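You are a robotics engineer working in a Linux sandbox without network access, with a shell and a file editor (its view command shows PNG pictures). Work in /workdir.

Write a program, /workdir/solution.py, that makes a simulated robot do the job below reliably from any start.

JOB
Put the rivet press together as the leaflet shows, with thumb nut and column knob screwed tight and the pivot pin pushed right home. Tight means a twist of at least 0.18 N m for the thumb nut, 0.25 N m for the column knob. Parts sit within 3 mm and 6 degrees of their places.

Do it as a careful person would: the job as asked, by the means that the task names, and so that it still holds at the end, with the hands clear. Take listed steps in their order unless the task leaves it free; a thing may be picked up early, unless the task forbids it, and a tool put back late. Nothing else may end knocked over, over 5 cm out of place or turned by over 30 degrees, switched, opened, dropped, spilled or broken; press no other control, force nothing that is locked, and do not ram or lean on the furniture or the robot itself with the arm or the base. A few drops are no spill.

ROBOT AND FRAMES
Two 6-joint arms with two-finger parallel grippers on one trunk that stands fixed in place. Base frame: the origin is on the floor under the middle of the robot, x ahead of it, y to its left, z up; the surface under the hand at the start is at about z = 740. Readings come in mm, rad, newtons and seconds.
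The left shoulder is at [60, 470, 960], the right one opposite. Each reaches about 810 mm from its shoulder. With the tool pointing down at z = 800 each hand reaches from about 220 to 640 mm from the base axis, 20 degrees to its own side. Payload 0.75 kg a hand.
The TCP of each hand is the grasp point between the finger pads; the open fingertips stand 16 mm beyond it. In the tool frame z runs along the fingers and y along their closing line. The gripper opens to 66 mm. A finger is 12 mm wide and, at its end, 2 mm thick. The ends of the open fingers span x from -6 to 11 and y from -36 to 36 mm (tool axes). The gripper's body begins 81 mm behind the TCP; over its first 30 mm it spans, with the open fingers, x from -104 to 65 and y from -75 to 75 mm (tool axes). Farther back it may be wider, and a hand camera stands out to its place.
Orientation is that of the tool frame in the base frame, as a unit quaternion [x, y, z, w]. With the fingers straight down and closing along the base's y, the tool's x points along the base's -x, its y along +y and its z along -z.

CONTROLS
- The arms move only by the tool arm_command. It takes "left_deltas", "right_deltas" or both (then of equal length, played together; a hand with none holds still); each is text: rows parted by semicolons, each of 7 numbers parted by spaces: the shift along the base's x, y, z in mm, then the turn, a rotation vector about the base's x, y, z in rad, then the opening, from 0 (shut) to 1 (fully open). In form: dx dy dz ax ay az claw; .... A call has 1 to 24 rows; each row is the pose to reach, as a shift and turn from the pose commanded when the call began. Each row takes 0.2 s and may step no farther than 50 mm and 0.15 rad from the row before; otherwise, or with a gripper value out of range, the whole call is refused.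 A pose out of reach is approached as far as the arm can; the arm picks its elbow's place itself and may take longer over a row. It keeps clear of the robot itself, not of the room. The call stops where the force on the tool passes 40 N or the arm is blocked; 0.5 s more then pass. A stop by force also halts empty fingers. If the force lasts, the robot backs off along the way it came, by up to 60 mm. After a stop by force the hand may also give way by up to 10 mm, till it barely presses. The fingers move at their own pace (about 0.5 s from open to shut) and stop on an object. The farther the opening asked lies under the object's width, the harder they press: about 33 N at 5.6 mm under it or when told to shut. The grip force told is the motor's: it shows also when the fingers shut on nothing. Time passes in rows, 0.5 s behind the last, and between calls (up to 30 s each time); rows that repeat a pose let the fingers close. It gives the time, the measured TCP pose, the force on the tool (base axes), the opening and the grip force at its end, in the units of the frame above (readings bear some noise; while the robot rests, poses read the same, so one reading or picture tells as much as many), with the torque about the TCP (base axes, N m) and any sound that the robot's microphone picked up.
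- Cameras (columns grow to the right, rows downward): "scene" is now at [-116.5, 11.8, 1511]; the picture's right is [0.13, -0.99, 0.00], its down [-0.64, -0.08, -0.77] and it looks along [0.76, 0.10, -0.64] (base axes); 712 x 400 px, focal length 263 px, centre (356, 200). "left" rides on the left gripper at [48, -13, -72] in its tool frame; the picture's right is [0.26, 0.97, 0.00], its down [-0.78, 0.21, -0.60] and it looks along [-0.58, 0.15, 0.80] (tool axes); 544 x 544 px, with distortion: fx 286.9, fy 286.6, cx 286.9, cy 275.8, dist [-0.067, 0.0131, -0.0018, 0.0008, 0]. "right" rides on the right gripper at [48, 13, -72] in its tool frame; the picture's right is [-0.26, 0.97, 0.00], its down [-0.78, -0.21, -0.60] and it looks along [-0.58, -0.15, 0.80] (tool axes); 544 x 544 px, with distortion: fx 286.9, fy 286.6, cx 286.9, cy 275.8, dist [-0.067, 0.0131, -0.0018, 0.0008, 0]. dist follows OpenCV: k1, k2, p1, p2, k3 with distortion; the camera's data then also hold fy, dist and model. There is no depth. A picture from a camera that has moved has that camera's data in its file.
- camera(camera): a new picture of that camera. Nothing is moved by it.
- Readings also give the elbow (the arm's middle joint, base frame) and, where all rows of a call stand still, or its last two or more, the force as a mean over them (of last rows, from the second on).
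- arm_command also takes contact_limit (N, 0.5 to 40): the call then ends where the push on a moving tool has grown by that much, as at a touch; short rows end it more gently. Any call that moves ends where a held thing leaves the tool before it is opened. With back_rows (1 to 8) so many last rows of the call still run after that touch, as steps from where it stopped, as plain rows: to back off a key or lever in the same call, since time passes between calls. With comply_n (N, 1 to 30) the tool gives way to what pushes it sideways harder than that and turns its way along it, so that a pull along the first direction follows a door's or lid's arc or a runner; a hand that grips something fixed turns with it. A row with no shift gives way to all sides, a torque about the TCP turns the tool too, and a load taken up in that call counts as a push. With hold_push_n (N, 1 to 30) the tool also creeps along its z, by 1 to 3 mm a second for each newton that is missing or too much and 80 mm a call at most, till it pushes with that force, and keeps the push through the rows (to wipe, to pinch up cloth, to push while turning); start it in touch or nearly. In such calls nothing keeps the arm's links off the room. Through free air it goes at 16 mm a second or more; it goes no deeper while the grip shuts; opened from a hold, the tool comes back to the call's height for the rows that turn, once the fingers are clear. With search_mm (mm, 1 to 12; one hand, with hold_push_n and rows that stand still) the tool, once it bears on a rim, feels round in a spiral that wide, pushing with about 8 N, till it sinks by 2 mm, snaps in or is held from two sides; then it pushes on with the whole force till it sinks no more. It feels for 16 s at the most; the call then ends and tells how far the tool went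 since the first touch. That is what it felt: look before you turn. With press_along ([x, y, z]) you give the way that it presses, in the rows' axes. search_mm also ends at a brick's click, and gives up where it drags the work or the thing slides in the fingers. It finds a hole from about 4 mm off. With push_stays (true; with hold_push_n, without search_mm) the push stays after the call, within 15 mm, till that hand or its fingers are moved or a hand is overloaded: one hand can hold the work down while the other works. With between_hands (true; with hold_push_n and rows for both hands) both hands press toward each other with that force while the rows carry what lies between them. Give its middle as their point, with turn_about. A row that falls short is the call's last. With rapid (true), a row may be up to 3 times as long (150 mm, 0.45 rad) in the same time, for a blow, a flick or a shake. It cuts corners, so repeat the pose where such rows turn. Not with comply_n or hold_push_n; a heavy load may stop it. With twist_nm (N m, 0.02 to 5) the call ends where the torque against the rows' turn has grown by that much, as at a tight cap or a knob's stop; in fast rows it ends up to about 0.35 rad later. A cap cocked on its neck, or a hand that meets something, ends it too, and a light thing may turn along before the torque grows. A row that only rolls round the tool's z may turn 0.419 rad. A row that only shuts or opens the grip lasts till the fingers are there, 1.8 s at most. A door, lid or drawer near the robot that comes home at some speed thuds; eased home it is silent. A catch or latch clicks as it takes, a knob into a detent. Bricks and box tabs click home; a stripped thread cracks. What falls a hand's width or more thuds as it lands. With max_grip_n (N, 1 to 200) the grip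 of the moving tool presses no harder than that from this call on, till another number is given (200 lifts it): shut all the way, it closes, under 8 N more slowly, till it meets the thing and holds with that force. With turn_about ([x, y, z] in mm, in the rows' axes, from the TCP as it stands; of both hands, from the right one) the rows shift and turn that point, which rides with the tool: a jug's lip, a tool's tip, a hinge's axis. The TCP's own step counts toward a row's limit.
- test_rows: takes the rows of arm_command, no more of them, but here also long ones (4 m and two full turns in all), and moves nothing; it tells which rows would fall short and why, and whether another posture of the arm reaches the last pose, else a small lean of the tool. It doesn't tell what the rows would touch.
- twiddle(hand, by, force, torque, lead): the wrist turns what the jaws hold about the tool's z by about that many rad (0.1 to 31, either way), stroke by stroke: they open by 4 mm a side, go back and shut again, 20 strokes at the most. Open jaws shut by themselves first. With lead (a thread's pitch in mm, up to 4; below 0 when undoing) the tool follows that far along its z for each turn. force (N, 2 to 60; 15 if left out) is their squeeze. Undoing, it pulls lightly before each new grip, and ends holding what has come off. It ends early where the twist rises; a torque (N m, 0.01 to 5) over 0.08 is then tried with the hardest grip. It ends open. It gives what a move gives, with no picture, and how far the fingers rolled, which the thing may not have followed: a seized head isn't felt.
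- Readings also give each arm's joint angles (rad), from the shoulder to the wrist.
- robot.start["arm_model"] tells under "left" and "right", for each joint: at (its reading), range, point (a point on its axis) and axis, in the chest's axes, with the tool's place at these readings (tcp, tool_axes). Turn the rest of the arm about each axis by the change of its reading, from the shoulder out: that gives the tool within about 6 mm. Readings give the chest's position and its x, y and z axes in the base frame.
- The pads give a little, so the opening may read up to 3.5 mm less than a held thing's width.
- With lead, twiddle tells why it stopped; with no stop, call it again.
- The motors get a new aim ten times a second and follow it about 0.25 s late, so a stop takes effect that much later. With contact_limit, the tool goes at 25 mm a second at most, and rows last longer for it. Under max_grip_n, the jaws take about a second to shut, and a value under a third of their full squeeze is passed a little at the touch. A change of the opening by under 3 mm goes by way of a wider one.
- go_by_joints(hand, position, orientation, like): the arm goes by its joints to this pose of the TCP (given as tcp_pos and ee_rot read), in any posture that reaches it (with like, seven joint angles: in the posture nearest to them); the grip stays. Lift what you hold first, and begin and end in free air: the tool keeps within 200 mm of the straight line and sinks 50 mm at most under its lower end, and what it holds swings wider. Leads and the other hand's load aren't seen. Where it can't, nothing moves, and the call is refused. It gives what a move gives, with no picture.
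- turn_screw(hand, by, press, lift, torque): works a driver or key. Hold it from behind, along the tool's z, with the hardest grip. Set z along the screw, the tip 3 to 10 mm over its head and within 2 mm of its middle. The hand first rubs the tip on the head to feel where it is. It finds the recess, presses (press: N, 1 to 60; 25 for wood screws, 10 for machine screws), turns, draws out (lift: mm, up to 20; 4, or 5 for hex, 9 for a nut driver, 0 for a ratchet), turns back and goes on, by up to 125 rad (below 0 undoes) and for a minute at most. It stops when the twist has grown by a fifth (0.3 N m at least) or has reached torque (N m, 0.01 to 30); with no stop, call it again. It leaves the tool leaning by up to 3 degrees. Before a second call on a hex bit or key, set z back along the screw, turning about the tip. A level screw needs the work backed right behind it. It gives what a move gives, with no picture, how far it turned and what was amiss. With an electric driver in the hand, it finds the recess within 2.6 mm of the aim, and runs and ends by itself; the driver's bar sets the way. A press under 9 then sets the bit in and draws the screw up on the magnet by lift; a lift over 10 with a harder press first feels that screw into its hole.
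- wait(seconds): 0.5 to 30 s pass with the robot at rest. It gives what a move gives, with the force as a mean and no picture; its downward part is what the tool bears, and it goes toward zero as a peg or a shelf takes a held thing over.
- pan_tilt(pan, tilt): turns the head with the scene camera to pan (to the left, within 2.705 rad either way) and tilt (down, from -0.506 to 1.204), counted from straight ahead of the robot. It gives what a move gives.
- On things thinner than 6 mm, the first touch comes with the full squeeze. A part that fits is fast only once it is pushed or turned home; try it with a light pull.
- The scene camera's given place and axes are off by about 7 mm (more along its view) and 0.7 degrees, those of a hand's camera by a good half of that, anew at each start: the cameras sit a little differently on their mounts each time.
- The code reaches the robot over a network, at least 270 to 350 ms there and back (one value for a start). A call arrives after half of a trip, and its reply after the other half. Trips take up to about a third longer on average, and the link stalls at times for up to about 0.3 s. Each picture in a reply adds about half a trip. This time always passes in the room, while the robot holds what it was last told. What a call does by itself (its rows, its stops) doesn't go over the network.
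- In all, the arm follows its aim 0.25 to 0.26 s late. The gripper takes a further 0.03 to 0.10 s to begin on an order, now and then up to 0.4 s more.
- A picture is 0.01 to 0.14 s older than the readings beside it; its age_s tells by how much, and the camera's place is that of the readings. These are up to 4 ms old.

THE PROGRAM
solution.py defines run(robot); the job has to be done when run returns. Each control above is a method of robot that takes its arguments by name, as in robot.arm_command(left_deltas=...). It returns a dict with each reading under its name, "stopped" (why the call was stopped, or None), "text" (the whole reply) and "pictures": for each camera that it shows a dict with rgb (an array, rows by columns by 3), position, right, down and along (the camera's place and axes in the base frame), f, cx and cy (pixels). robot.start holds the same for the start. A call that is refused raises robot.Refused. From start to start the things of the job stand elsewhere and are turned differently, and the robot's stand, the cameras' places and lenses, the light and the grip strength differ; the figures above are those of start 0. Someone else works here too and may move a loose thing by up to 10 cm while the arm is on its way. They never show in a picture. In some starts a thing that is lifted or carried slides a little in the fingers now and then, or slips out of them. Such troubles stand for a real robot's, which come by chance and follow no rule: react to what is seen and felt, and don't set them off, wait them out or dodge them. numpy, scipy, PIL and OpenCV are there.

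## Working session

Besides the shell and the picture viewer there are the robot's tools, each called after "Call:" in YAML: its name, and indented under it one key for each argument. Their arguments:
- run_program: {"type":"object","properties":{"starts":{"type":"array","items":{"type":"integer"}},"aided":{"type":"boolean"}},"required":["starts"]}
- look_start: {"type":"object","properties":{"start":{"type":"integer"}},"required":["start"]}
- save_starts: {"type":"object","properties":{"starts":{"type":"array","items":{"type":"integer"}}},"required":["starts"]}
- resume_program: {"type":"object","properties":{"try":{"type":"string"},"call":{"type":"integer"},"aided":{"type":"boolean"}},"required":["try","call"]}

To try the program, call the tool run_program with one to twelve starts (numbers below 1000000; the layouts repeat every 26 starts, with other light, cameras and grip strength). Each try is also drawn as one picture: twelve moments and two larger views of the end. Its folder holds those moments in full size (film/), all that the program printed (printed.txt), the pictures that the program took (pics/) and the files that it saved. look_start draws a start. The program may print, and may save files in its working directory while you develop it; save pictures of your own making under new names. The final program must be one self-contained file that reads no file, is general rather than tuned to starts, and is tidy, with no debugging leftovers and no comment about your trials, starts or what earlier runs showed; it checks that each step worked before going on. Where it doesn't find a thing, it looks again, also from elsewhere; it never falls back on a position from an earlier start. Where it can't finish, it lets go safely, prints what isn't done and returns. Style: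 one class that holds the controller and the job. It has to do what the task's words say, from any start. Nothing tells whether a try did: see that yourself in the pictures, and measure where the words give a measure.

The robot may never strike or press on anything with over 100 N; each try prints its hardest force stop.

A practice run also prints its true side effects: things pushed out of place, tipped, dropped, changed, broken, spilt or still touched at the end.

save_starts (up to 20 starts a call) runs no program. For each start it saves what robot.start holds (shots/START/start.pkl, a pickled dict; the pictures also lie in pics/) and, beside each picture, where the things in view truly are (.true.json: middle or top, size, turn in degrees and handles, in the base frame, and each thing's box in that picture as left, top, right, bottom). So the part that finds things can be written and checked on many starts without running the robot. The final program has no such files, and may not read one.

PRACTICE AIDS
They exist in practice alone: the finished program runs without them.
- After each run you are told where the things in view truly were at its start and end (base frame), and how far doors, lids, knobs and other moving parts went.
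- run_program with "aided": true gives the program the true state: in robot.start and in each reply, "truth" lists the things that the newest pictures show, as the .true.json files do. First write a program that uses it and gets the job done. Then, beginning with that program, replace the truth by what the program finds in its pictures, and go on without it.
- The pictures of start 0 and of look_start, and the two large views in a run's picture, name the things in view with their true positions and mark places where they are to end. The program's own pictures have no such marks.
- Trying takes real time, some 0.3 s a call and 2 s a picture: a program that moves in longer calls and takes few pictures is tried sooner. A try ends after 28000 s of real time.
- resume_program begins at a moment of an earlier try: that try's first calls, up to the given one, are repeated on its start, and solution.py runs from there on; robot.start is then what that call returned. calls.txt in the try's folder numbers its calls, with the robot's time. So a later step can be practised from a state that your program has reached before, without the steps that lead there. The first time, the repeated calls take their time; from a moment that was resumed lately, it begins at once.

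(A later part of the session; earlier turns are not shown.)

```bash
cd /workdir && cat src/k_mount.py src/j_handle.py
```

```text
class RivetPressJob:
    # ------------------------------------------------------------ mounting

    def station(self, hand, leg, height):
        """The tool pose that holds the part at a height over its seat."""
        thing = hand.load
        return self.carrying(hand, shifted(self.seat(thing) @ leg.turn, height * self.way_out(thing)))

    def misfit(self, thing, leg):
        """Height of a part's leading end over its seat, its sideways miss there and its turn from it."""
        seat, T, way = self.seat(thing) @ leg.turn, self.place(thing), self.way_out(thing)
        lead = apply(inverse(leg.turn), PARTS[thing.name].lead)
        off = apply(T, lead) - apply(seat, lead)
        return float(off @ way), off - (off @ way) * way, difference(T, seat)[3:]

    def watch(self, hand, points, poses):
        """Brings the other camera to where it sees the points from the side and leaves this hand its poses."""
        mate, sight = self.other(hand), unit(points.mean(0) - self.camera(hand)[:3, 3])

        def cost(heading, dip, distance):
            ray = np.stack([np.cos(heading) * np.cos(dip), np.sin(heading) * np.cos(dip), -np.sin(dip)], -1)
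            return 1.5 * (ray @ sight) ** 2 + 1.5 * (dip - 0.3) ** 2 + distance / 120

        obstacles = self.obstacles(mate)
        obstacles.arms += [self.arm_shape(hand, self.posture(hand, T), hand.gap + SPARE) for T in poses]
        self.go_to_first(mate, self.viewpoints(mate, points, cost, obstacles, self.standing(),
                                               hand_solids(self.tool(hand), hand.gap)))

    def hover(self, hand, leg):
        """Holds the part a little over where it goes in, with the other camera on it."""
        thing, part = hand.load, PARTS[hand.load.name]
        if part.twist:
            rolls = self.posture(hand, self.carrying(hand, self.seat(thing) @ part.twins))[:, 5]
            leg.turn = part.twins[np.abs(rolls + STROKE - 0.1).argmin()]
        self.travel(hand, self.station(hand, leg, part.depth + 25))
        self.slide(hand, self.station(hand, leg, part.depth + 11), 4)
        seated = self.station(hand, leg, leg.stop.drop)
        poses = [seated, seated @ pose(-RUN_UP * EZ)] + list(seated @ ROUND[::3] if part.twist else ())
        near = thing.body.point[cdist(thing.body.point, [apply(inverse(leg.turn), part.lead)])[:, 0] < 32]
        self.watch(hand, apply(self.place(thing), near[::len(near) // 40 + 1]), poses)

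    def unsettle_press(self, times):
        for name in ["foot"] + self.mounted:
            self.unsettle(self.things[name], times)

    def check_press(self, views):
        """Makes sure that no mounted part which the pictures should show plainly is gone from its seat."""
        for name in self.mounted:
            fits = [view.fits[name] for view in views if view.fits.get(name)]
            if any(fit.share > 0.5 for fit in fits) and all(fit.match < 0.3 for fit in fits) and not PARTS[name].slack:
                self.forget(self.things[name])
                raise Setback("the " + name + " has left its seat")
        if not any(view.seen & {"foot", *self.mounted} for view in views):
            self.sighted(views[-1].hand, self.things["foot"])

    def review(self, hand, leg, doubt=0.7):
        """Looks at the held part with both cameras; returns its height over its seat."""
        self.unsettle_press(0.25 * doubt)
        self.check_press([self.check_load(hand, doubt), self.look(self.other(hand))])
        return self.misfit(hand.load, leg)[0]

    def centred(self, hand, leg, height):
        """A posture close by that has the held part's leading end on its line, at a height over its seat."""
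        thing = hand.load
        now, miss, _ = self.misfit(thing, leg)
        lead = apply(self.place(thing) @ inverse(leg.turn), PARTS[thing.name].lead)
        return self.inching(hand, lead, (height - now) * self.way_out(thing) - miss)

    def line_up(self, hand, leg):
        """Brings the held part from where it hovers to just over its rim."""
        rim = PARTS[hand.load.name].depth
        self.review(hand, leg, 0.3)
        _, miss, askew = self.misfit(hand.load, leg)
        if norm(miss) > 2 or norm(askew) > 1.2 * DEG:
            self.slide(hand, self.station(hand, leg, rim + 11), 4)
        for above in (6.5, 3):
            self.expect_free(self.follow(hand, np.linspace(hand.q, self.centred(hand, leg, rim + above), 4)[1:]))
        self.review(hand, leg, 0.2)

    def push(self, thing):
        return -PARTS[thing.name].push * self.way_out(thing)

    def rub(self, hand, leg, reach):
        """Presses the held part on and circles it inward, with the wrist alone."""
        q = self.centred(hand, leg, self.misfit(hand.load, leg)[0] - 1)
        radius = reach / TOOL_LENGTH * np.interp(SCAN, (0, 0.7, 2, 2 * np.pi), (0, 1, 1, 0))
        path = np.tile(q, (len(SCAN), 1))
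        path[:, 3] += radius * np.cos(3 * SCAN) / np.sin(q[4])
        path[:, 4] += radius * np.sin(3 * SCAN)
        self.follow(hand, path, self.push(hand.load), free=False)

    def swing(self, hand, leg):
        """Presses the held part on and swings it a little about its leading end."""
        thing = hand.load
        pivot = pose(apply(self.seat(thing), PARTS[thing.name].lead))
        poses = (pivot @ spun(self.way_out(thing), 2.5 * DEG * np.sin(SCAN)) @ inverse(pivot)
                 @ self.station(hand, leg, self.misfit(thing, leg)[0] - 1))
        self.follow(hand, self.posture(hand, poses), self.push(thing), free=False)

    def enter(self, hand, leg):
        """Works the held part's leading end past its rim; tells whether it went."""
        thing, part = hand.load, PARTS[hand.load.name]
        now, under = self.misfit(thing, leg)[0], part.depth - (1.0 if part.twist else 1.5) + part.slack
        first, last = (self.centred(hand, leg, height) for height in (now - 0.5, min(now, part.depth) - 1))
        self.follow(hand, [first, *np.linspace(first, last, 4)], self.push(thing) / 2, free=False)
        for reach in (1.3, 2.2):
            if self.misfit(thing, leg)[0] > under:
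                self.rub(hand, leg, reach)
            if self.review(hand, leg) < under and norm(self.misfit(thing, leg)[1]) < 4 - part.slack / 2:
                return True
        now, miss, _ = self.misfit(thing, leg)
        return bool(part.twist) and now < part.depth + 1.5 and norm(miss) < 2.5

    def feed(self, hand, leg):
        """Moves the entered part on in short steps and works it past snags; tells whether it reached its seat."""
        thing, end, snags = hand.load, leg.stop.drop, 0
        while snags < 4:
            goal = max(self.misfit(thing, leg)[0] - 7, end)
            self.bear(hand, self.station(hand, leg, goal), self.push(thing) * (goal == 0), step=3)
            if self.misfit(thing, leg)[0] < goal + 4 and goal > end:
                continue
            if self.review(hand, leg) < (end + 5 if end else 1.6 + PARTS[thing.name].slack):
                return True
            snags += 1
            if thing.name == "guide":
                self.swing(hand, leg)
            else:
                self.rub(hand, leg, 1.8)
        return False

    def back_out(self, hand):
        """Draws the held part off its rim, if it is on or in it."""
        rest = PARTS[hand.load.name].depth + 11 - self.standoff(hand.load, 20)
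        if rest > 2:
            self.bear(hand, shifted(self.tool(hand), rest * self.way_out(hand.load)), step=4)

    def insert(self, hand, leg):
        """Works the held part onto its seat or its thread, backing off and lining up anew where it does not go."""
        part = PARTS[hand.load.name]
        for _ in range(7):
            self.line_up(hand, leg)
            if self.enter(hand, leg) and (self.catch_thread if part.twist else self.feed)(hand, leg):
                return
            self.back_out(hand)
            if part.twist:
                self.roll(hand, 0.1 - STROKE)
        raise Setback("it does not go in")

    def mount(self, hand, leg):
        """Sets the held part on its seat, screws it down if it has a thread, and lets it go."""
        thing = hand.load
        self.hover(hand, leg)
        self.insert(hand, leg)
        if PARTS[thing.name].twist:
            self.let_go(hand, shifted(self.seat(thing), self.misfit(thing, leg)[0] * EZ), 10)
            self.screw_down(hand, thing)
        else:
            self.let_go(hand, self.seat(thing) @ leg.turn)

    # ------------------------------------------------------------ screwing

    def centre_on(self, hand, thing):
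        """Sets the open hand's roll axis on that of a round part, with the pads at its pinch."""
        axis, grip = -thing.T[:3, 2], np.r_[-hand.error[6:8], PAD[2]]
        pinch = apply(thing.T, PARTS[thing.name].pinches[0][0])
        for _ in range(3):
            tool = self.tool(hand)
            off = pinch - apply(tool, grip)
            if norm(off[:2]) < 1.3 and abs(off[2]) < 2.2:
                return
            T = pose(pinch, aligning(tool[:3, 2], axis) @ tool[:3, :3]) @ pose(-grip)
            if norm(off) > 8:
                for place in (tool, T):
                    self.slide(hand, shifted(place, -25 * axis), 6)
            if norm(off) > 8 or angle_between(tool[:3, 2], axis) > 3 * DEG:
                self.slide(hand, T, 3)
            else:
                self.follow(hand, [self.inching(hand, pinch, off * (1, 1, abs(off[2]) > 1.5))] * 2)
            self.relax(hand)

    def catch_thread(self, hand, leg):
        """Gives the held part its first turn; tells whether it then holds against a light pull."""
        thing, way = hand.load, self.way_out(hand.load)
        before = self.misfit(thing, leg)[0]
        self.relax(hand)
        self.roll(hand, STROKE)
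        self.bear(hand, shifted(self.tool(hand), 2 * way), 4 * way)
        return self.review(hand, leg) < before + 1

    def stroke(self, hand, thing, start, end, step, twist):
        """Grips a part on its thread, rolls the wrist and lets go; tells whether the twist grew by that much."""
        width = PARTS[thing.name].pinches[0][2]
        self.expect_free(self.roll(hand, start))
        self.centre_on(hand, thing)
        self.set_gap(hand, 0)
        stopped = self.roll(hand, end, step, twist_nm=twist) if abs(hand.gap - width) < 3.5 else None
        held = abs(hand.gap - width) < 3.5
        self.set_gap(hand, width + 10)
        if held:
            thing.T = shifted(thing.T, -EZ * (hand.q[5] - start) / (2 * np.pi) * PARTS[thing.name].pitch)
        else:
            self.look(hand)
        return held and "torque" in (stopped or "")

    def screw_down(self, hand, thing):
        """Runs a part down its thread, stroke by stroke, and then tightens it slowly, well over what is asked.

        Where the fingers slip before that, less of a margin has to do.
        """
        margins = [1.5, 1.5, 1.3, 1.15, 1.15]
        for _ in range(24):
            if self.stroke(hand, thing, -STROKE, STROKE, 0.4, 0.1) and self.standoff(thing, 20) < 3.5 and margins:
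                if self.stroke(hand, thing, 0, 1.2, 0.06, margins.pop(0) * PARTS[thing.name].twist):
                    return
        raise Setback("the " + thing.name + " does not come tight")

    def screw_on(self, hand, thing):
        """Comes back to a part that is on its thread and screws it down."""
        width, grips = PARTS[thing.name].pinches[0][2], self.grips[thing.name]
        poses = thing.T @ ROUND @ grips.T[grips.axial][0]
        grip = inverse(thing.T) @ poses[np.abs(self.posture(hand, poses)[:, 5]).argmin()]
        self.go_home(self.other(hand))
        self.take_hold(hand, thing, grip, width)
        self.set_gap(hand, width + 10)
        self.screw_down(hand, thing)
class RivetPressJob:
    # ------------------------------------------------------------ taking and putting down

    def hoist(self, hand, thing, T, gap, obstacles):
        """Postures that raise a part held at T, and whether they are clear of the obstacles.

        Where the shoulder is too weak for that, the part is first slid nearer as far as there is room. Then the
        elbow raises it, and the wrist swings it in until the shoulder can take over.
        """
        def weak(there):
            return shoulder_reserve(self.posture(hand, there), PARTS[thing.name].mass) < 0.5

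        cargo, poses = apply(inverse(T) @ self.place(thing), thing.body.skin), [T]
        step = 6 * unit((hand.shoulder - T[:3, 3]) * (1, 1, 0))
        while weak(poses[-1]) and self.room(hand, shifted(poses[-1], step + 6 * EZ), gap, obstacles, cargo) > 4.5:
            poses.append(shifted(poses[-1], step))
        T = poses[-1]
        if not weak(T):
            return self.posture(hand, np.vstack([poses, between(T, shifted(T, RUN_UP * EZ), 8)])), True
        arm = links(hand.shoulder, self.posture(hand, T))
        axis, (elbow, wrist) = arm.axes[1], arm.points[2:4]
        swings = apply(pose(elbow) @ spun(axis, np.linspace(0.1, -0.9, 201)) @ pose(-elbow), wrist) - wrist
        clear = True
        for k in range(1, 30):
            pitched = pose(wrist) @ spun(axis, max(k - 7, 0) * 2.5 * DEG) @ pose(-wrist) @ T
            rise = min(k / 7, 1) * RUN_UP + apply(T, cargo)[:, 2].min() - apply(pitched, cargo)[:, 2].min()
            poses.append(shifted(pitched, swings[np.abs(swings[:, 2] - rise).argmin()]))
            if k >= 7:
                clear = clear and self.room(hand, poses[-1], gap, obstacles, cargo) > 6
                if not weak(poses[-1]):
                    break
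        path = self.posture(hand, np.array(poses))
        return path, clear and not weak(poses[-1]) and np.isfinite(strain(path)).all()

    def take_hold(self, hand, thing, grip, width):
        """Comes up to a thing, looking at it on the way, and shuts the fingers on it."""
        hand.opening = min(width + SPARE, FULL_GAP)
        self.travel(hand, thing.T @ grip @ pose(-RUN_UP * EZ))
        for back, step in ((12, 6), (0, 3)):
            meant = thing.T @ grip
            self.sighted(hand, thing)
            off = difference(thing.T @ grip, meant)
            if norm(off[:3]) > 12 or norm(off[3:]) > 15 * DEG:
                raise Setback("the " + thing.name + " has moved")
            self.slide(hand, thing.T @ grip @ pose(-back * EZ), step)
        self.set_gap(hand, 0)
        if not width - 4 < hand.gap < width + 3:
            self.unsettle(thing, 3)
            raise Setback("the fingers missed the " + thing.name)
        self.squeeze = self.readings[hand.name + "_grasp_force"]

    def pick(self, thing, leg):
        """Takes a part up with the planned grip and measures how it sits in the hand."""
        hand = leg.hand
        self.go_home(self.other(hand))
        self.believe(thing, thing.T @ leg.twin, self.cov[np.ix_(thing.slots, thing.slots)])
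        self.take_hold(hand, thing, leg.grip, leg.width)
        meant, met = (pose(-PAD) @ inverse(T) for T in (leg.grip, inverse(thing.T) @ self.tool(hand)))
        off = difference(met @ inverse(meant), pose()) * (1, 0, 1, 0, 1, 0)
        self.believe(thing, self.tool(hand) @ pose(PAD) @ nudged(pose(), off) @ meant, np.zeros((6, 6)), hand)
        hand.load = thing
        if self.engaged(thing):
            self.back_out(hand)
        else:
            path, _ = self.hoist(hand, thing, self.tool(hand), hand.gap, self.obstacles(hand))
            self.expect_free(self.follow(hand, path, free=False))
        self.check_load(hand, 1.0)

    def check_load(self, hand, doubt=0.3):
        """Measures how the held part sits in the hand now."""
        if hand.gap < 2:
            raise Setback("the " + hand.load.name + " has slipped out")
        self.unsettle(hand.load, doubt)
        return self.sighted(hand, hand.load)

    def carrying(self, hand, T):
        """The tool pose that brings the held part to T."""
        return T @ inverse(hand.load.T)

    def let_go(self, hand, T, spare=SPARE):
        """Opens the fingers around the held part, which is expected at T."""
        self.relax(hand)
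        self.set_gap(hand, hand.gap + spare)
        self.believe(hand.load, T, np.diag(np.array([1, 1, 1.5, 0.02, 0.02, 0.02]) ** 2))
        hand.load = None

    def draw_back(self, hand):
        self.slide(hand, self.tool(hand) @ pose(-RUN_UP * EZ), 6)

    def put_down(self, hand, T):
        """Lowers the held part onto the table and lets it go."""
        thing = hand.load
        self.travel(hand, self.carrying(hand, shifted(T, RUN_UP * EZ)))
        for height, step in ((14, 8), (4, 4)):
            with suppress(Setback):
                self.check_load(hand)
            self.slide(hand, self.carrying(hand, shifted(T, height * EZ)), step)
        self.bear(hand, self.carrying(hand, shifted(T, -1.0 * EZ)))
        now = self.place(thing)
        self.let_go(hand, shifted(T, (now - T)[:3, 3] * (1, 1, 0)))
        self.draw_back(hand)
        self.sighted(hand, thing)

    def set_aside(self, thing, reserved):
        """Moves a part clear of the reserved places; tells whether there was a grip for that."""
        leg = self.plan_aside(thing, reserved)
        if leg:
            self.pick(thing, leg)
            self.put_down(leg.hand, leg.stop.T @ leg.turn)
        return bool(leg)
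```

```bash
cd /workdir && cat src/d_parts.py src/i_plan.py
```

```text
from c_arm import *


# ---------------------------------------------------------------- the press

TABLE = 740.0
BOARD = 8.8
PLATFORM = shape(200, box((-200, 190), (-650, 650), (TABLE, 840), "black"))

BODIES = {
    "foot": shape(5, box((-60, 60), (-90, 90), (2, 24), "teal", 2), box((-11, 11), (44, 66), (24, 116), "steel", 1),
                  post(0, 55, (116, 130), 7.8, "steel", 1), post(0, -50, (24, 40), 32, "teal", 0.3),
                  post(0, -50, (24, 40), 12.4), post(-42, -5, (24, 35), 6, "steel", 1),
                  post(42, -5, (24, 40), 5.8, "steel", 1)),
    "die board": shape(8, box((-125, 125), (-100, 100), (0, BOARD), "board", 0.5),
                       box((35, 65), (-80, -50), (BOARD, 20), "wood"),
                       box((-80, -40), (-69, -56), (BOARD, 17), "wood"),
                       post(50, 0, (BOARD, 17), 5, "wood"), post(50, 60, (BOARD, 17), 7, "wood")),
    "ram board": shape(8, box((-125, 125), (-100, 100), (0, BOARD), "board", 0.5),
                       box((-28, 8), (42, 78), (BOARD, 39), "wood"), post(-10, 0, (BOARD, 17), 14, "wood", 1),
                       box((62.5, 67.5), (59, 82.5), (BOARD, 16.5), "wood"),
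                       box((82.5, 87.5), (59, 82.5), (BOARD, 16.5), "wood"),
                       box((68, 82), (18, 32), (BOARD, 17), "wood"), box((2, 14), (-69, -61), (BOARD, 16.5), "wood"),
                       box((-37, -31), (-74, -56), (BOARD, 26), "wood"),
                       box((-15, -9), (-74, -56), (BOARD, 26), "wood")),
    "leaflet": shape(12, moved(box((0, 3), (-210, 210), (0, 303), "paper"), spun(EY, 30 * DEG))),
    "die": shape(2, post(0, 0, (0, 14), 11.6, "brass", 0.5), post(0, 0, (14, 28), 22, "brass", 0.7)),
    "guide": shape(3, box((-53, 53), (-8, 14), (0, 8), "orange"), box((-22, 22), (-14, -8), (0, 32), "orange", 0.5),
                   post(-42, 3, (0, 8), 7), post(42, 3, (0, 8), 7)),
    "thumb nut": shape(2, post(0, 0, (0, 24), 14, "steel"), post(0, 0, (24, 36), 26.5, "steel")),
    "spacer": shape(3, box((-18, 18), (-18, 18), (0, 64), "steel"), box((-11.4, 11.4), (-11.4, 11.4), (0, 64))),
    "head": shape(4, box((-18, 18), (-73, 73), (0, 32), "teal"), box((-11.4, 11.4), (41.1, 63.9), (0, 32)),
                  box((-16, -7.8), (-31.7, 1.1), (32, 87.3), "teal"), box((7.8, 16), (-31.7, 1.1), (32, 87.3), "teal"),
                  box((-7.8, 7.8), (-31.7, 1.1), (32, 68.3), "teal"), box((-7.8, 7.8), (-28.2, -2.4), (63, 68.3)),
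                  post(0, -52.5, (32, 35), 30.7, "teal"), post(0, -52.5, (32, 35), 24.7),
                  post(0, -52.5, (0, 32), 14.6), rod((-16, -15.3, 75.3), (16, -15.3, 75.3), 9)),
    "knob": shape(2.5, post(0, 0, (0, 14), 29.6, "black"), post(0, 0, (14, 30), 37.3, "black")),
    "spring": shape(2, post(0, 0, (0.5, 26), 21, "steel", 1), post(0, 0, (0.5, 26), 17)),
    "ram": shape(2.5, post(0, 0, (0, 9), 10.5, "brass"), post(0, 0, (9, 78), 13.8, "steel", 0.5),
                 post(0, 0, (78, 90), 24.5, "black", 1)),
    "lever": shape(3, box((-6.9, 6.9), (59, 83), (0, 24), "black"), box((-6.8, 6.8), (14.4, 59), (8.2, 24), "black"),
                   rod((0, 15.4, 20), (0, -25.5, 40), 9.4, "steel"), rod((0, -25, 40), (0, -77.5, 67), 17.8, "red"),
                   rod((-6.9, 71, 12), (6.9, 71, 12), 9)),
    "pin": shape(2, post(0, 0, (0, 38), 7.8, "steel", 1), post(0, 0, (38, 54), 17.4, "brass")),
}

# Turns that leave a part as it is.
UNIQUE = pose()[None]
ROUND = spun(EZ, np.arange(24) * np.pi / 12)


def reversible(turns, height):
    return np.vstack([turns, turns @ pose(height * EZ, turn(EX * np.pi))])


def leaning(*degrees):
    """The upward direction, in its own frame, of a round part whose axis leans that much."""
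    return [turn(EY * angle * DEG) @ EZ for angle in degrees]


def part(on, seat, depth, pinches, twins, rests, lead=(0, 0, 0), way=EZ, pitch=None, twist=None, mass=0.08, push=3.0,
         slack=0.0, drop=0.0):
    """A part's seat on another, how far out along `way` its point `lead` meets the rim, its pinches and its rests.

    A pinch is (point, closing axis, width, cost); a rest is the part's own direction that points up. `slack` is
    how far the pictures may mistake its height, `drop` how far it may be left to slide home by itself.
    """
    return Record(on=on, seat=seat, depth=depth, pinches=pinches, twins=twins, rests=rests, lead=lead, way=way,
                  pitch=pitch, twist=twist, mass=mass, push=push, slack=slack, drop=drop)


# The parts in the order of the leaflet.
PARTS = {
    "die": part("foot", pose((0, -50, 26)), 14, [((0, 0, 22.5), EX, 22, 0), ((0, 0, 5), EX, 11.6, 1)], ROUND,
                leaning(0, 90, 180)),
    "guide": part("foot", pose((0, -8, 24)), 16,
                  [((0, -11, 22), EY, 6, 0.8), ((0, -11, 22), EX, 44, 0), ((0, -11, 7), EX, 44, 1.5),
                   ((0, -6, 24), EX, 44, 3), ((0, 6, 4), EZ, 8, 1)],
                  UNIQUE, [EZ, EY, -EY], lead=(42, 3, 0)),
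    "thumb nut": part("foot", pose((42, -5, 32)), 8, [((0, 0, 30), EX, 26.5, 0), ((0, 0, 12), EX, 14, 1)], ROUND,
                      leaning(0, 75, 90, 180), pitch=1.0, twist=0.18),
    "spacer": part("foot", pose((0, 55, 24)), 92, [((0, 0, 48), EX, 36, 0), ((0, 0, 34), EX, 36, 0.2)],
                   reversible(ROUND[::6], 64), [EZ, EX], mass=0.15),
    "head": part("foot", pose((0, 2.5, 88)), 28, [((0, -7, 52), EX, 32, 0), ((0, -15.3, 48), EY, 32.8, 1)],
                 UNIQUE, [EZ, EX, -EX], lead=(0, 52.5, 0), mass=0.46),
    "knob": part("foot", pose((0, 55, 121)), 10, [((0, 0, 22), EX, 37.3, 0)], ROUND, leaning(0, 75, 90, 180),
                 pitch=1.25, twist=0.25),
    "spring": part("head", pose((0, -52.5, 32)), 3, [((0, 0, 17), EX, 21, 0)], reversible(ROUND, 26.5),
                   leaning(0, 90), slack=2.5),
    "ram": part("head", pose((0, -52.5, -19)), 77, [((0, 0, 85), EX, 24.5, 0), ((0, 0, 62), EX, 13.8, 0.5)],
                ROUND, leaning(0, 86, 180), mass=0.13, drop=26.0),
    "lever": part("head", pose((0, -86.3, 63.3)), 24, [((0, 30, 18), EX, 13.6, 0)], UNIQUE, [EZ, EX, -EX],
                  lead=(0, 71, 0)),
    "pin": part("head", pose((-22, -15.3, 75.3), turn(EY * np.pi / 2)), 38, [((0, 0, 47), EX, 17.4, 0)],
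                ROUND, leaning(90, 83, 180), way=EX, push=7.0),
}
SPARE = 14.0  # how much wider than a part the fingers are opened around it
RUN_UP = 40.0  # how far the hand stands back before it takes a part


def resting(body, up, yaws=0.0):
    """Poses of a body that rests on z = 0 with its middle over the origin and `up` pointing up."""
    T = pose(axes=aligning(up, EZ))
    return spun(EZ, yaws) @ shifted(T, -np.r_[apply(T, body.middle)[:2], apply(T, body.point)[:, 2].min()])


def grips_of(body, pinches, threaded=False):
    """The tool poses, in a body's frame, in which the hand can come, pinch it and touch it nowhere else.

    A threaded part that is taken from above is held on the wrist's axis.
    """
    rows = []
    for point, axis, width, cost in pinches:
        shut, wide = hand_skin(width)[0], hand_skin(width + SPARE)[0]
        swept = np.vstack([wide - back * EZ for back in np.linspace(0, RUN_UP, 6)])
        ahead = -EY if axis[2] else -EZ
        for side in (1, -1):
            first = np.array([cross(side * axis, ahead), side * axis, ahead]).T
            for pitch in np.arange(-18, 18) * 10 * DEG:
                T = pose(point, first @ turn(EY * pitch)) @ pose(-PAD * (EZ if threaded and not pitch else 1))
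                if (body_distance(body, pose(), apply(T, shut), 3).min() > -0.6
                        and body_distance(body, pose(), apply(T, swept), 5).min() > 3):
                    rows.append((T, width, cost, not pitch))
    return Record(**dict(zip(("T", "width", "cost", "axial"), map(np.array, zip(*rows)))))


# ---------------------------------------------------------------- dragging the foot

# Here, and at its mirror image, the whole press is well within one arm's reach and the pin's side faces the right.
WORKPLACE = pose((320, 110, TABLE), turn(EZ * -110 * DEG))
BOSS = np.array([0.0, -50.0, 33.5])  # where the foot is gripped
BOSS_PINCHES = [(BOSS, turn(EZ * angle * DEG) @ EY, 32, 0) for angle in range(0, 180, 15)]
TRAIL = 160.0  # how far behind its boss the dragged foot pivots
FOOT_DRAG = 37.0  # N, with all its weight on the table
LONGEST_PULL = 110.0  # the boss creeps out of the fingers, so they take a new grip after that


def on_plan(T):
    """Where a foot has its boss and which way that points, as complex numbers."""
    return complex(*apply(T, BOSS)[:2]), -complex(*unit(T[:2, 1]))


def off_plan(boss, ahead):
    flat = pose(np.stack([boss.real, boss.imag, np.full(np.shape(boss), TABLE)], -1))
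    return flat @ spun(EZ, np.angle(1j * ahead)) @ pose(-BOSS * (1, 1, 0))


def misplacement(boss, ahead):
    """How far the foot is from the nearer workplace; under 1 is near enough."""
    goal, facing = on_plan(WORKPLACE)
    boss, ahead = np.where(np.imag(boss) < 0, np.conj([boss, ahead]), [boss, ahead])
    off = boss - goal - 50 * (ahead - facing)
    return (off.real / 30) ** 2 + (off.imag / 40) ** 2 + (np.angle(ahead / facing) / (30 * DEG)) ** 2


def trailing(boss, ahead, stops):
    """The foot on plan (by leg, step and way) as its boss is led through the stops (by leg and way)."""
    share, bosses, aheads = np.linspace(0, 1, 11)[:, None], [], []
    for stop in stops:
        way = stop - boss + 1e-6
        askew = 2 * np.arctan(np.tan(np.angle(ahead / way) / 2) * np.exp(-share * np.abs(way) / TRAIL))
        bosses.append(boss + share * way)
        aheads.append(np.exp(1j * (np.angle(way) + askew)))
        boss, ahead = stop, aheads[-1][-1]
    return np.array(bosses), np.array(aheads)


def floor_plan(body, T):
    """A function that tells how far points on plan are outside a body."""
    free = np.ones((400, 600), np.uint8)
    cv2.fillConvexPoly(free, cv2.convexHull(np.int32(apply(T, body.skin)[:, 1::-1] / 2 + (300, 0))), 0)
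    distance = 2 * (cv2.distanceTransform(free, cv2.DIST_L2, 5) - cv2.distanceTransform(1 - free, cv2.DIST_L2, 5))
    return lambda points: distance[np.int16(points.real / 2).clip(0, 399), np.int16(points.imag / 2 + 300).clip(0, 599)]
class RivetPressJob:
    # ------------------------------------------------------------ choosing grips

    def seat(self, thing):
        part = PARTS[thing.name]
        return self.things[part.on].T @ part.seat

    def way_out(self, thing):
        """The direction, in the base frame, from which a part goes onto its seat."""
        part = PARTS[thing.name]
        return self.things[part.on].T[:3, :3] @ part.way

    def standoff(self, thing, leeway):
        """How far out from its seat a part is, if it is within the leeway of its way in; else inf."""
        if self.things[PARTS[thing.name].on].T is None:
            return np.inf
        way, middle = self.way_out(thing), thing.body.middle
        off = apply(self.place(thing), middle) - apply(self.seat(thing), middle)
        return float(off @ way) if norm(cross(off, way)) < leeway else np.inf

    def engaged(self, thing):
        """Whether a part is on or in its rim."""
        part = PARTS[thing.name]
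        return -30 < self.standoff(thing, 4 if part.twist else 12) < part.depth + 2

    def spots(self, thing, reserved):
        """Free places on the table, well apart, with what their closeness to other things costs."""
        grid = np.array([(x, y, TABLE) for x in range(270, 521, 25) for y in range(-400, 401, 25)])
        free = np.min([body_distance(body, T, grid + 5 * EZ, 200) for body, T in self.standing(thing) + reserved], 0)
        free -= np.sort(thing.body.bounds.half)[1]
        chosen = []
        for i in np.argsort(-free.clip(max=80) + 0.02 * np.abs(grid[:, 1])):
            if free[i] > 20 and all(norm(grid[i] - grid[k]) > 70 for k in chosen):
                chosen.append(i)
        return [(grid[i], 1 - min(free[i], 80) / 80) for i in chosen]

    def stages(self, thing, rests, reserved=(), count=30):
        """Places where a part could be put down between two grips."""
        yaws = np.arange(12) * np.pi / 6
        stages = []
        for spot, cost in self.spots(thing, list(reserved))[:count]:
            for up in rests:
                alike = len(PARTS[thing.name].twins) > 20 and abs(up[2]) > 0.99
                stages += [Record(T=T, way=RUN_UP * EZ, cost=cost + angle_between(up, EZ), reserved=list(reserved))
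                           for T in shifted(resting(thing.body, up, yaws[:1] if alike else yaws), spot)]
        return stages

    def awkwardness(self, thing, stop):
        """What it costs each hand, with each grip and turn, to hold a part at a stop; crowding is not counted."""
        grips = self.grips[thing.name]
        poses = stop.T @ PARTS[thing.name].twins @ grips.T[:, None]
        corners = np.vstack([s.corners for s in PALM[:3]] + [FINGER[0].corners])
        able = (poses[..., 2, :3] @ corners.T).min(-1) + poses[..., 2, 3] > TABLE + 1
        able &= poses[..., 2, 2] < 0.2
        cost = np.full((2,) + able.shape, np.inf)
        poses = poses[able]
        poses = np.stack([poses, shifted(poses, stop.way), poses @ pose(-RUN_UP * EZ)])
        for k, hand in enumerate(self.hands if able.any() else ()):
            q = self.posture(hand, poses)
            lack = np.maximum(1.5 - shoulder_reserve(q[0], PARTS[thing.name].mass), 0)
            toil = 0.5 * lack if stop.T is thing.T else np.where(lack < 1, lack, np.inf)
            askew = 1 + poses[0, :, :3, 2] @ unit(stop.way)
            overhang = np.linalg.norm((apply(poses[0], PAD) - apply(stop.T, thing.body.middle))[:, :2], axis=1)
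            toil += (overhang - 28).clip(0) / 3
            if stop.reserved is None and stop.T is not thing.T:
                toil += 3.5 * askew + 10 * np.maximum(STEADY_BEND - q[1, :, 2], 0)
            cost[k, able] = strain(q).max(0) + 0.5 * askew + toil
        return cost

    def crowding(self, hand, thing, stop, grip, twin):
        """What the things around cost a hand that holds a part at a stop; inf if they are in the way."""
        grips = self.grips[thing.name]
        T = stop.T @ PARTS[thing.name].twins[twin] @ grips.T[grip]
        obstacles = Record(bodies=self.standing(thing) + [(PLATFORM, pose())], arms=[])
        least = 10.0
        for place in (T, T @ pose(-RUN_UP / 2 * EZ), T @ pose(-RUN_UP * EZ), shifted(T, stop.way)):
            least = self.room(hand, place, grips.width[grip] + SPARE, obstacles, enough=least)
            if least < 1.2:
                return np.inf
        if stop.T is thing.T and not self.hoist(hand, thing, T, grips.width[grip], obstacles)[1]:
            return np.inf
        if stop.reserved is not None:
            skin = apply(stop.T, thing.body.skin)
            if min(body_distance(body, T, skin, 12).min() for body, T in obstacles.bodies + stop.reserved) < 12:
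                return np.inf
        return 2 * (1 - least / 10) ** 2

    def cheapest_legs(self, thing, stops, ends, axial=False):
        """The cheapest chain of carries from the first stop to one of the ends, as a list of legs, or None.

        Only the grips on the chain that is best so far are tested against the things around.
        """
        grips, part = self.grips[thing.name], PARTS[thing.name]
        cost = np.array([self.awkwardness(thing, stop) for stop in stops])
        if axial:
            cost[np.ix_(ends, range(2), ~grips.axial)] = np.inf
        best, tested = cost.min(-1), set()
        finish = np.where(np.isin(np.arange(len(stops)), ends), 0, np.inf)
        toll = np.array([np.inf] + [stop.cost for stop in stops[1:]])
        for _ in range(4000):
            value, choices = finish, []
            for _ in range(4 if len(stops) > len(ends) + 1 else 1):
                onward = best + (toll + value)[:, None, None]
                total = (best + onward.min(0) + grips.cost + 2.5).reshape(len(stops), -1)
                choices.append((total.argmin(1), onward.argmin(0).ravel()))
                value = np.minimum(finish, total.min(1))
            if not np.isfinite(value[0]):
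                return None
            legs, at, changed = [], 0, False
            while at not in ends:
                picks, targets = choices.pop()
                k, grip = divmod(picks[at], len(grips.T))
                pair = at, targets[picks[at]]
                twins = [cost[i, k, grip].argmin() for i in pair]
                legs.append(Record(hand=self.hands[k], grip=grips.T[grip], width=grips.width[grip], cost=value[0],
                                   twin=part.twins[twins[0]], stop=stops[pair[1]], turn=part.twins[twins[1]]))
                for i, twin in zip(pair, twins):
                    if (i, k, grip, twin) not in tested:
                        tested.add((i, k, grip, twin))
                        cost[i, k, grip, twin] += self.crowding(self.hands[k], thing, stops[i], grip, twin)
                        best[i, k, grip], changed = cost[i, k, grip].min(), True
                at = pair[1]
            if not changed:
                return legs
        return None

    def plan(self, thing):
        """The carries that bring a part to its seat: one if that is good enough, else by way of the table."""
        part, way = PARTS[thing.name], self.way_out(thing)
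        stops = [Record(T=thing.T, way=RUN_UP * EZ, reserved=None)]
        stops += [Record(T=shifted(self.seat(thing), drop * way), way=(part.depth + 25 - drop) * way, drop=drop,
                         cost=drop / 13, reserved=None) for drop in {0.0, part.drop}]
        ends = list(range(1, len(stops)))
        legs = self.cheapest_legs(thing, stops, ends, part.twist)
        if not legs or legs[0].cost > 7.5:
            stops += self.stages(thing, part.rests[:1])
            legs = self.cheapest_legs(thing, stops, ends, part.twist)
        legs = legs or self.cheapest_legs(thing, stops + self.stages(thing, part.rests[1:], count=6), ends, part.twist)
        if not legs:
            raise Setback("no grip brings it to its place")
        return legs

    def plan_aside(self, thing, reserved):
        """The carry that brings a part to a place on the table which is clear of the reserved ones, or None."""
        ups = PARTS[thing.name].rests
        for rests in (ups[:1], ups[1:]):
            stops = [Record(T=thing.T, way=RUN_UP * EZ, reserved=None)] + self.stages(thing, rests, reserved, 14)
            legs = self.cheapest_legs(thing, stops, list(range(1, len(stops))))
            if legs:
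                return legs[0]
        return None
```

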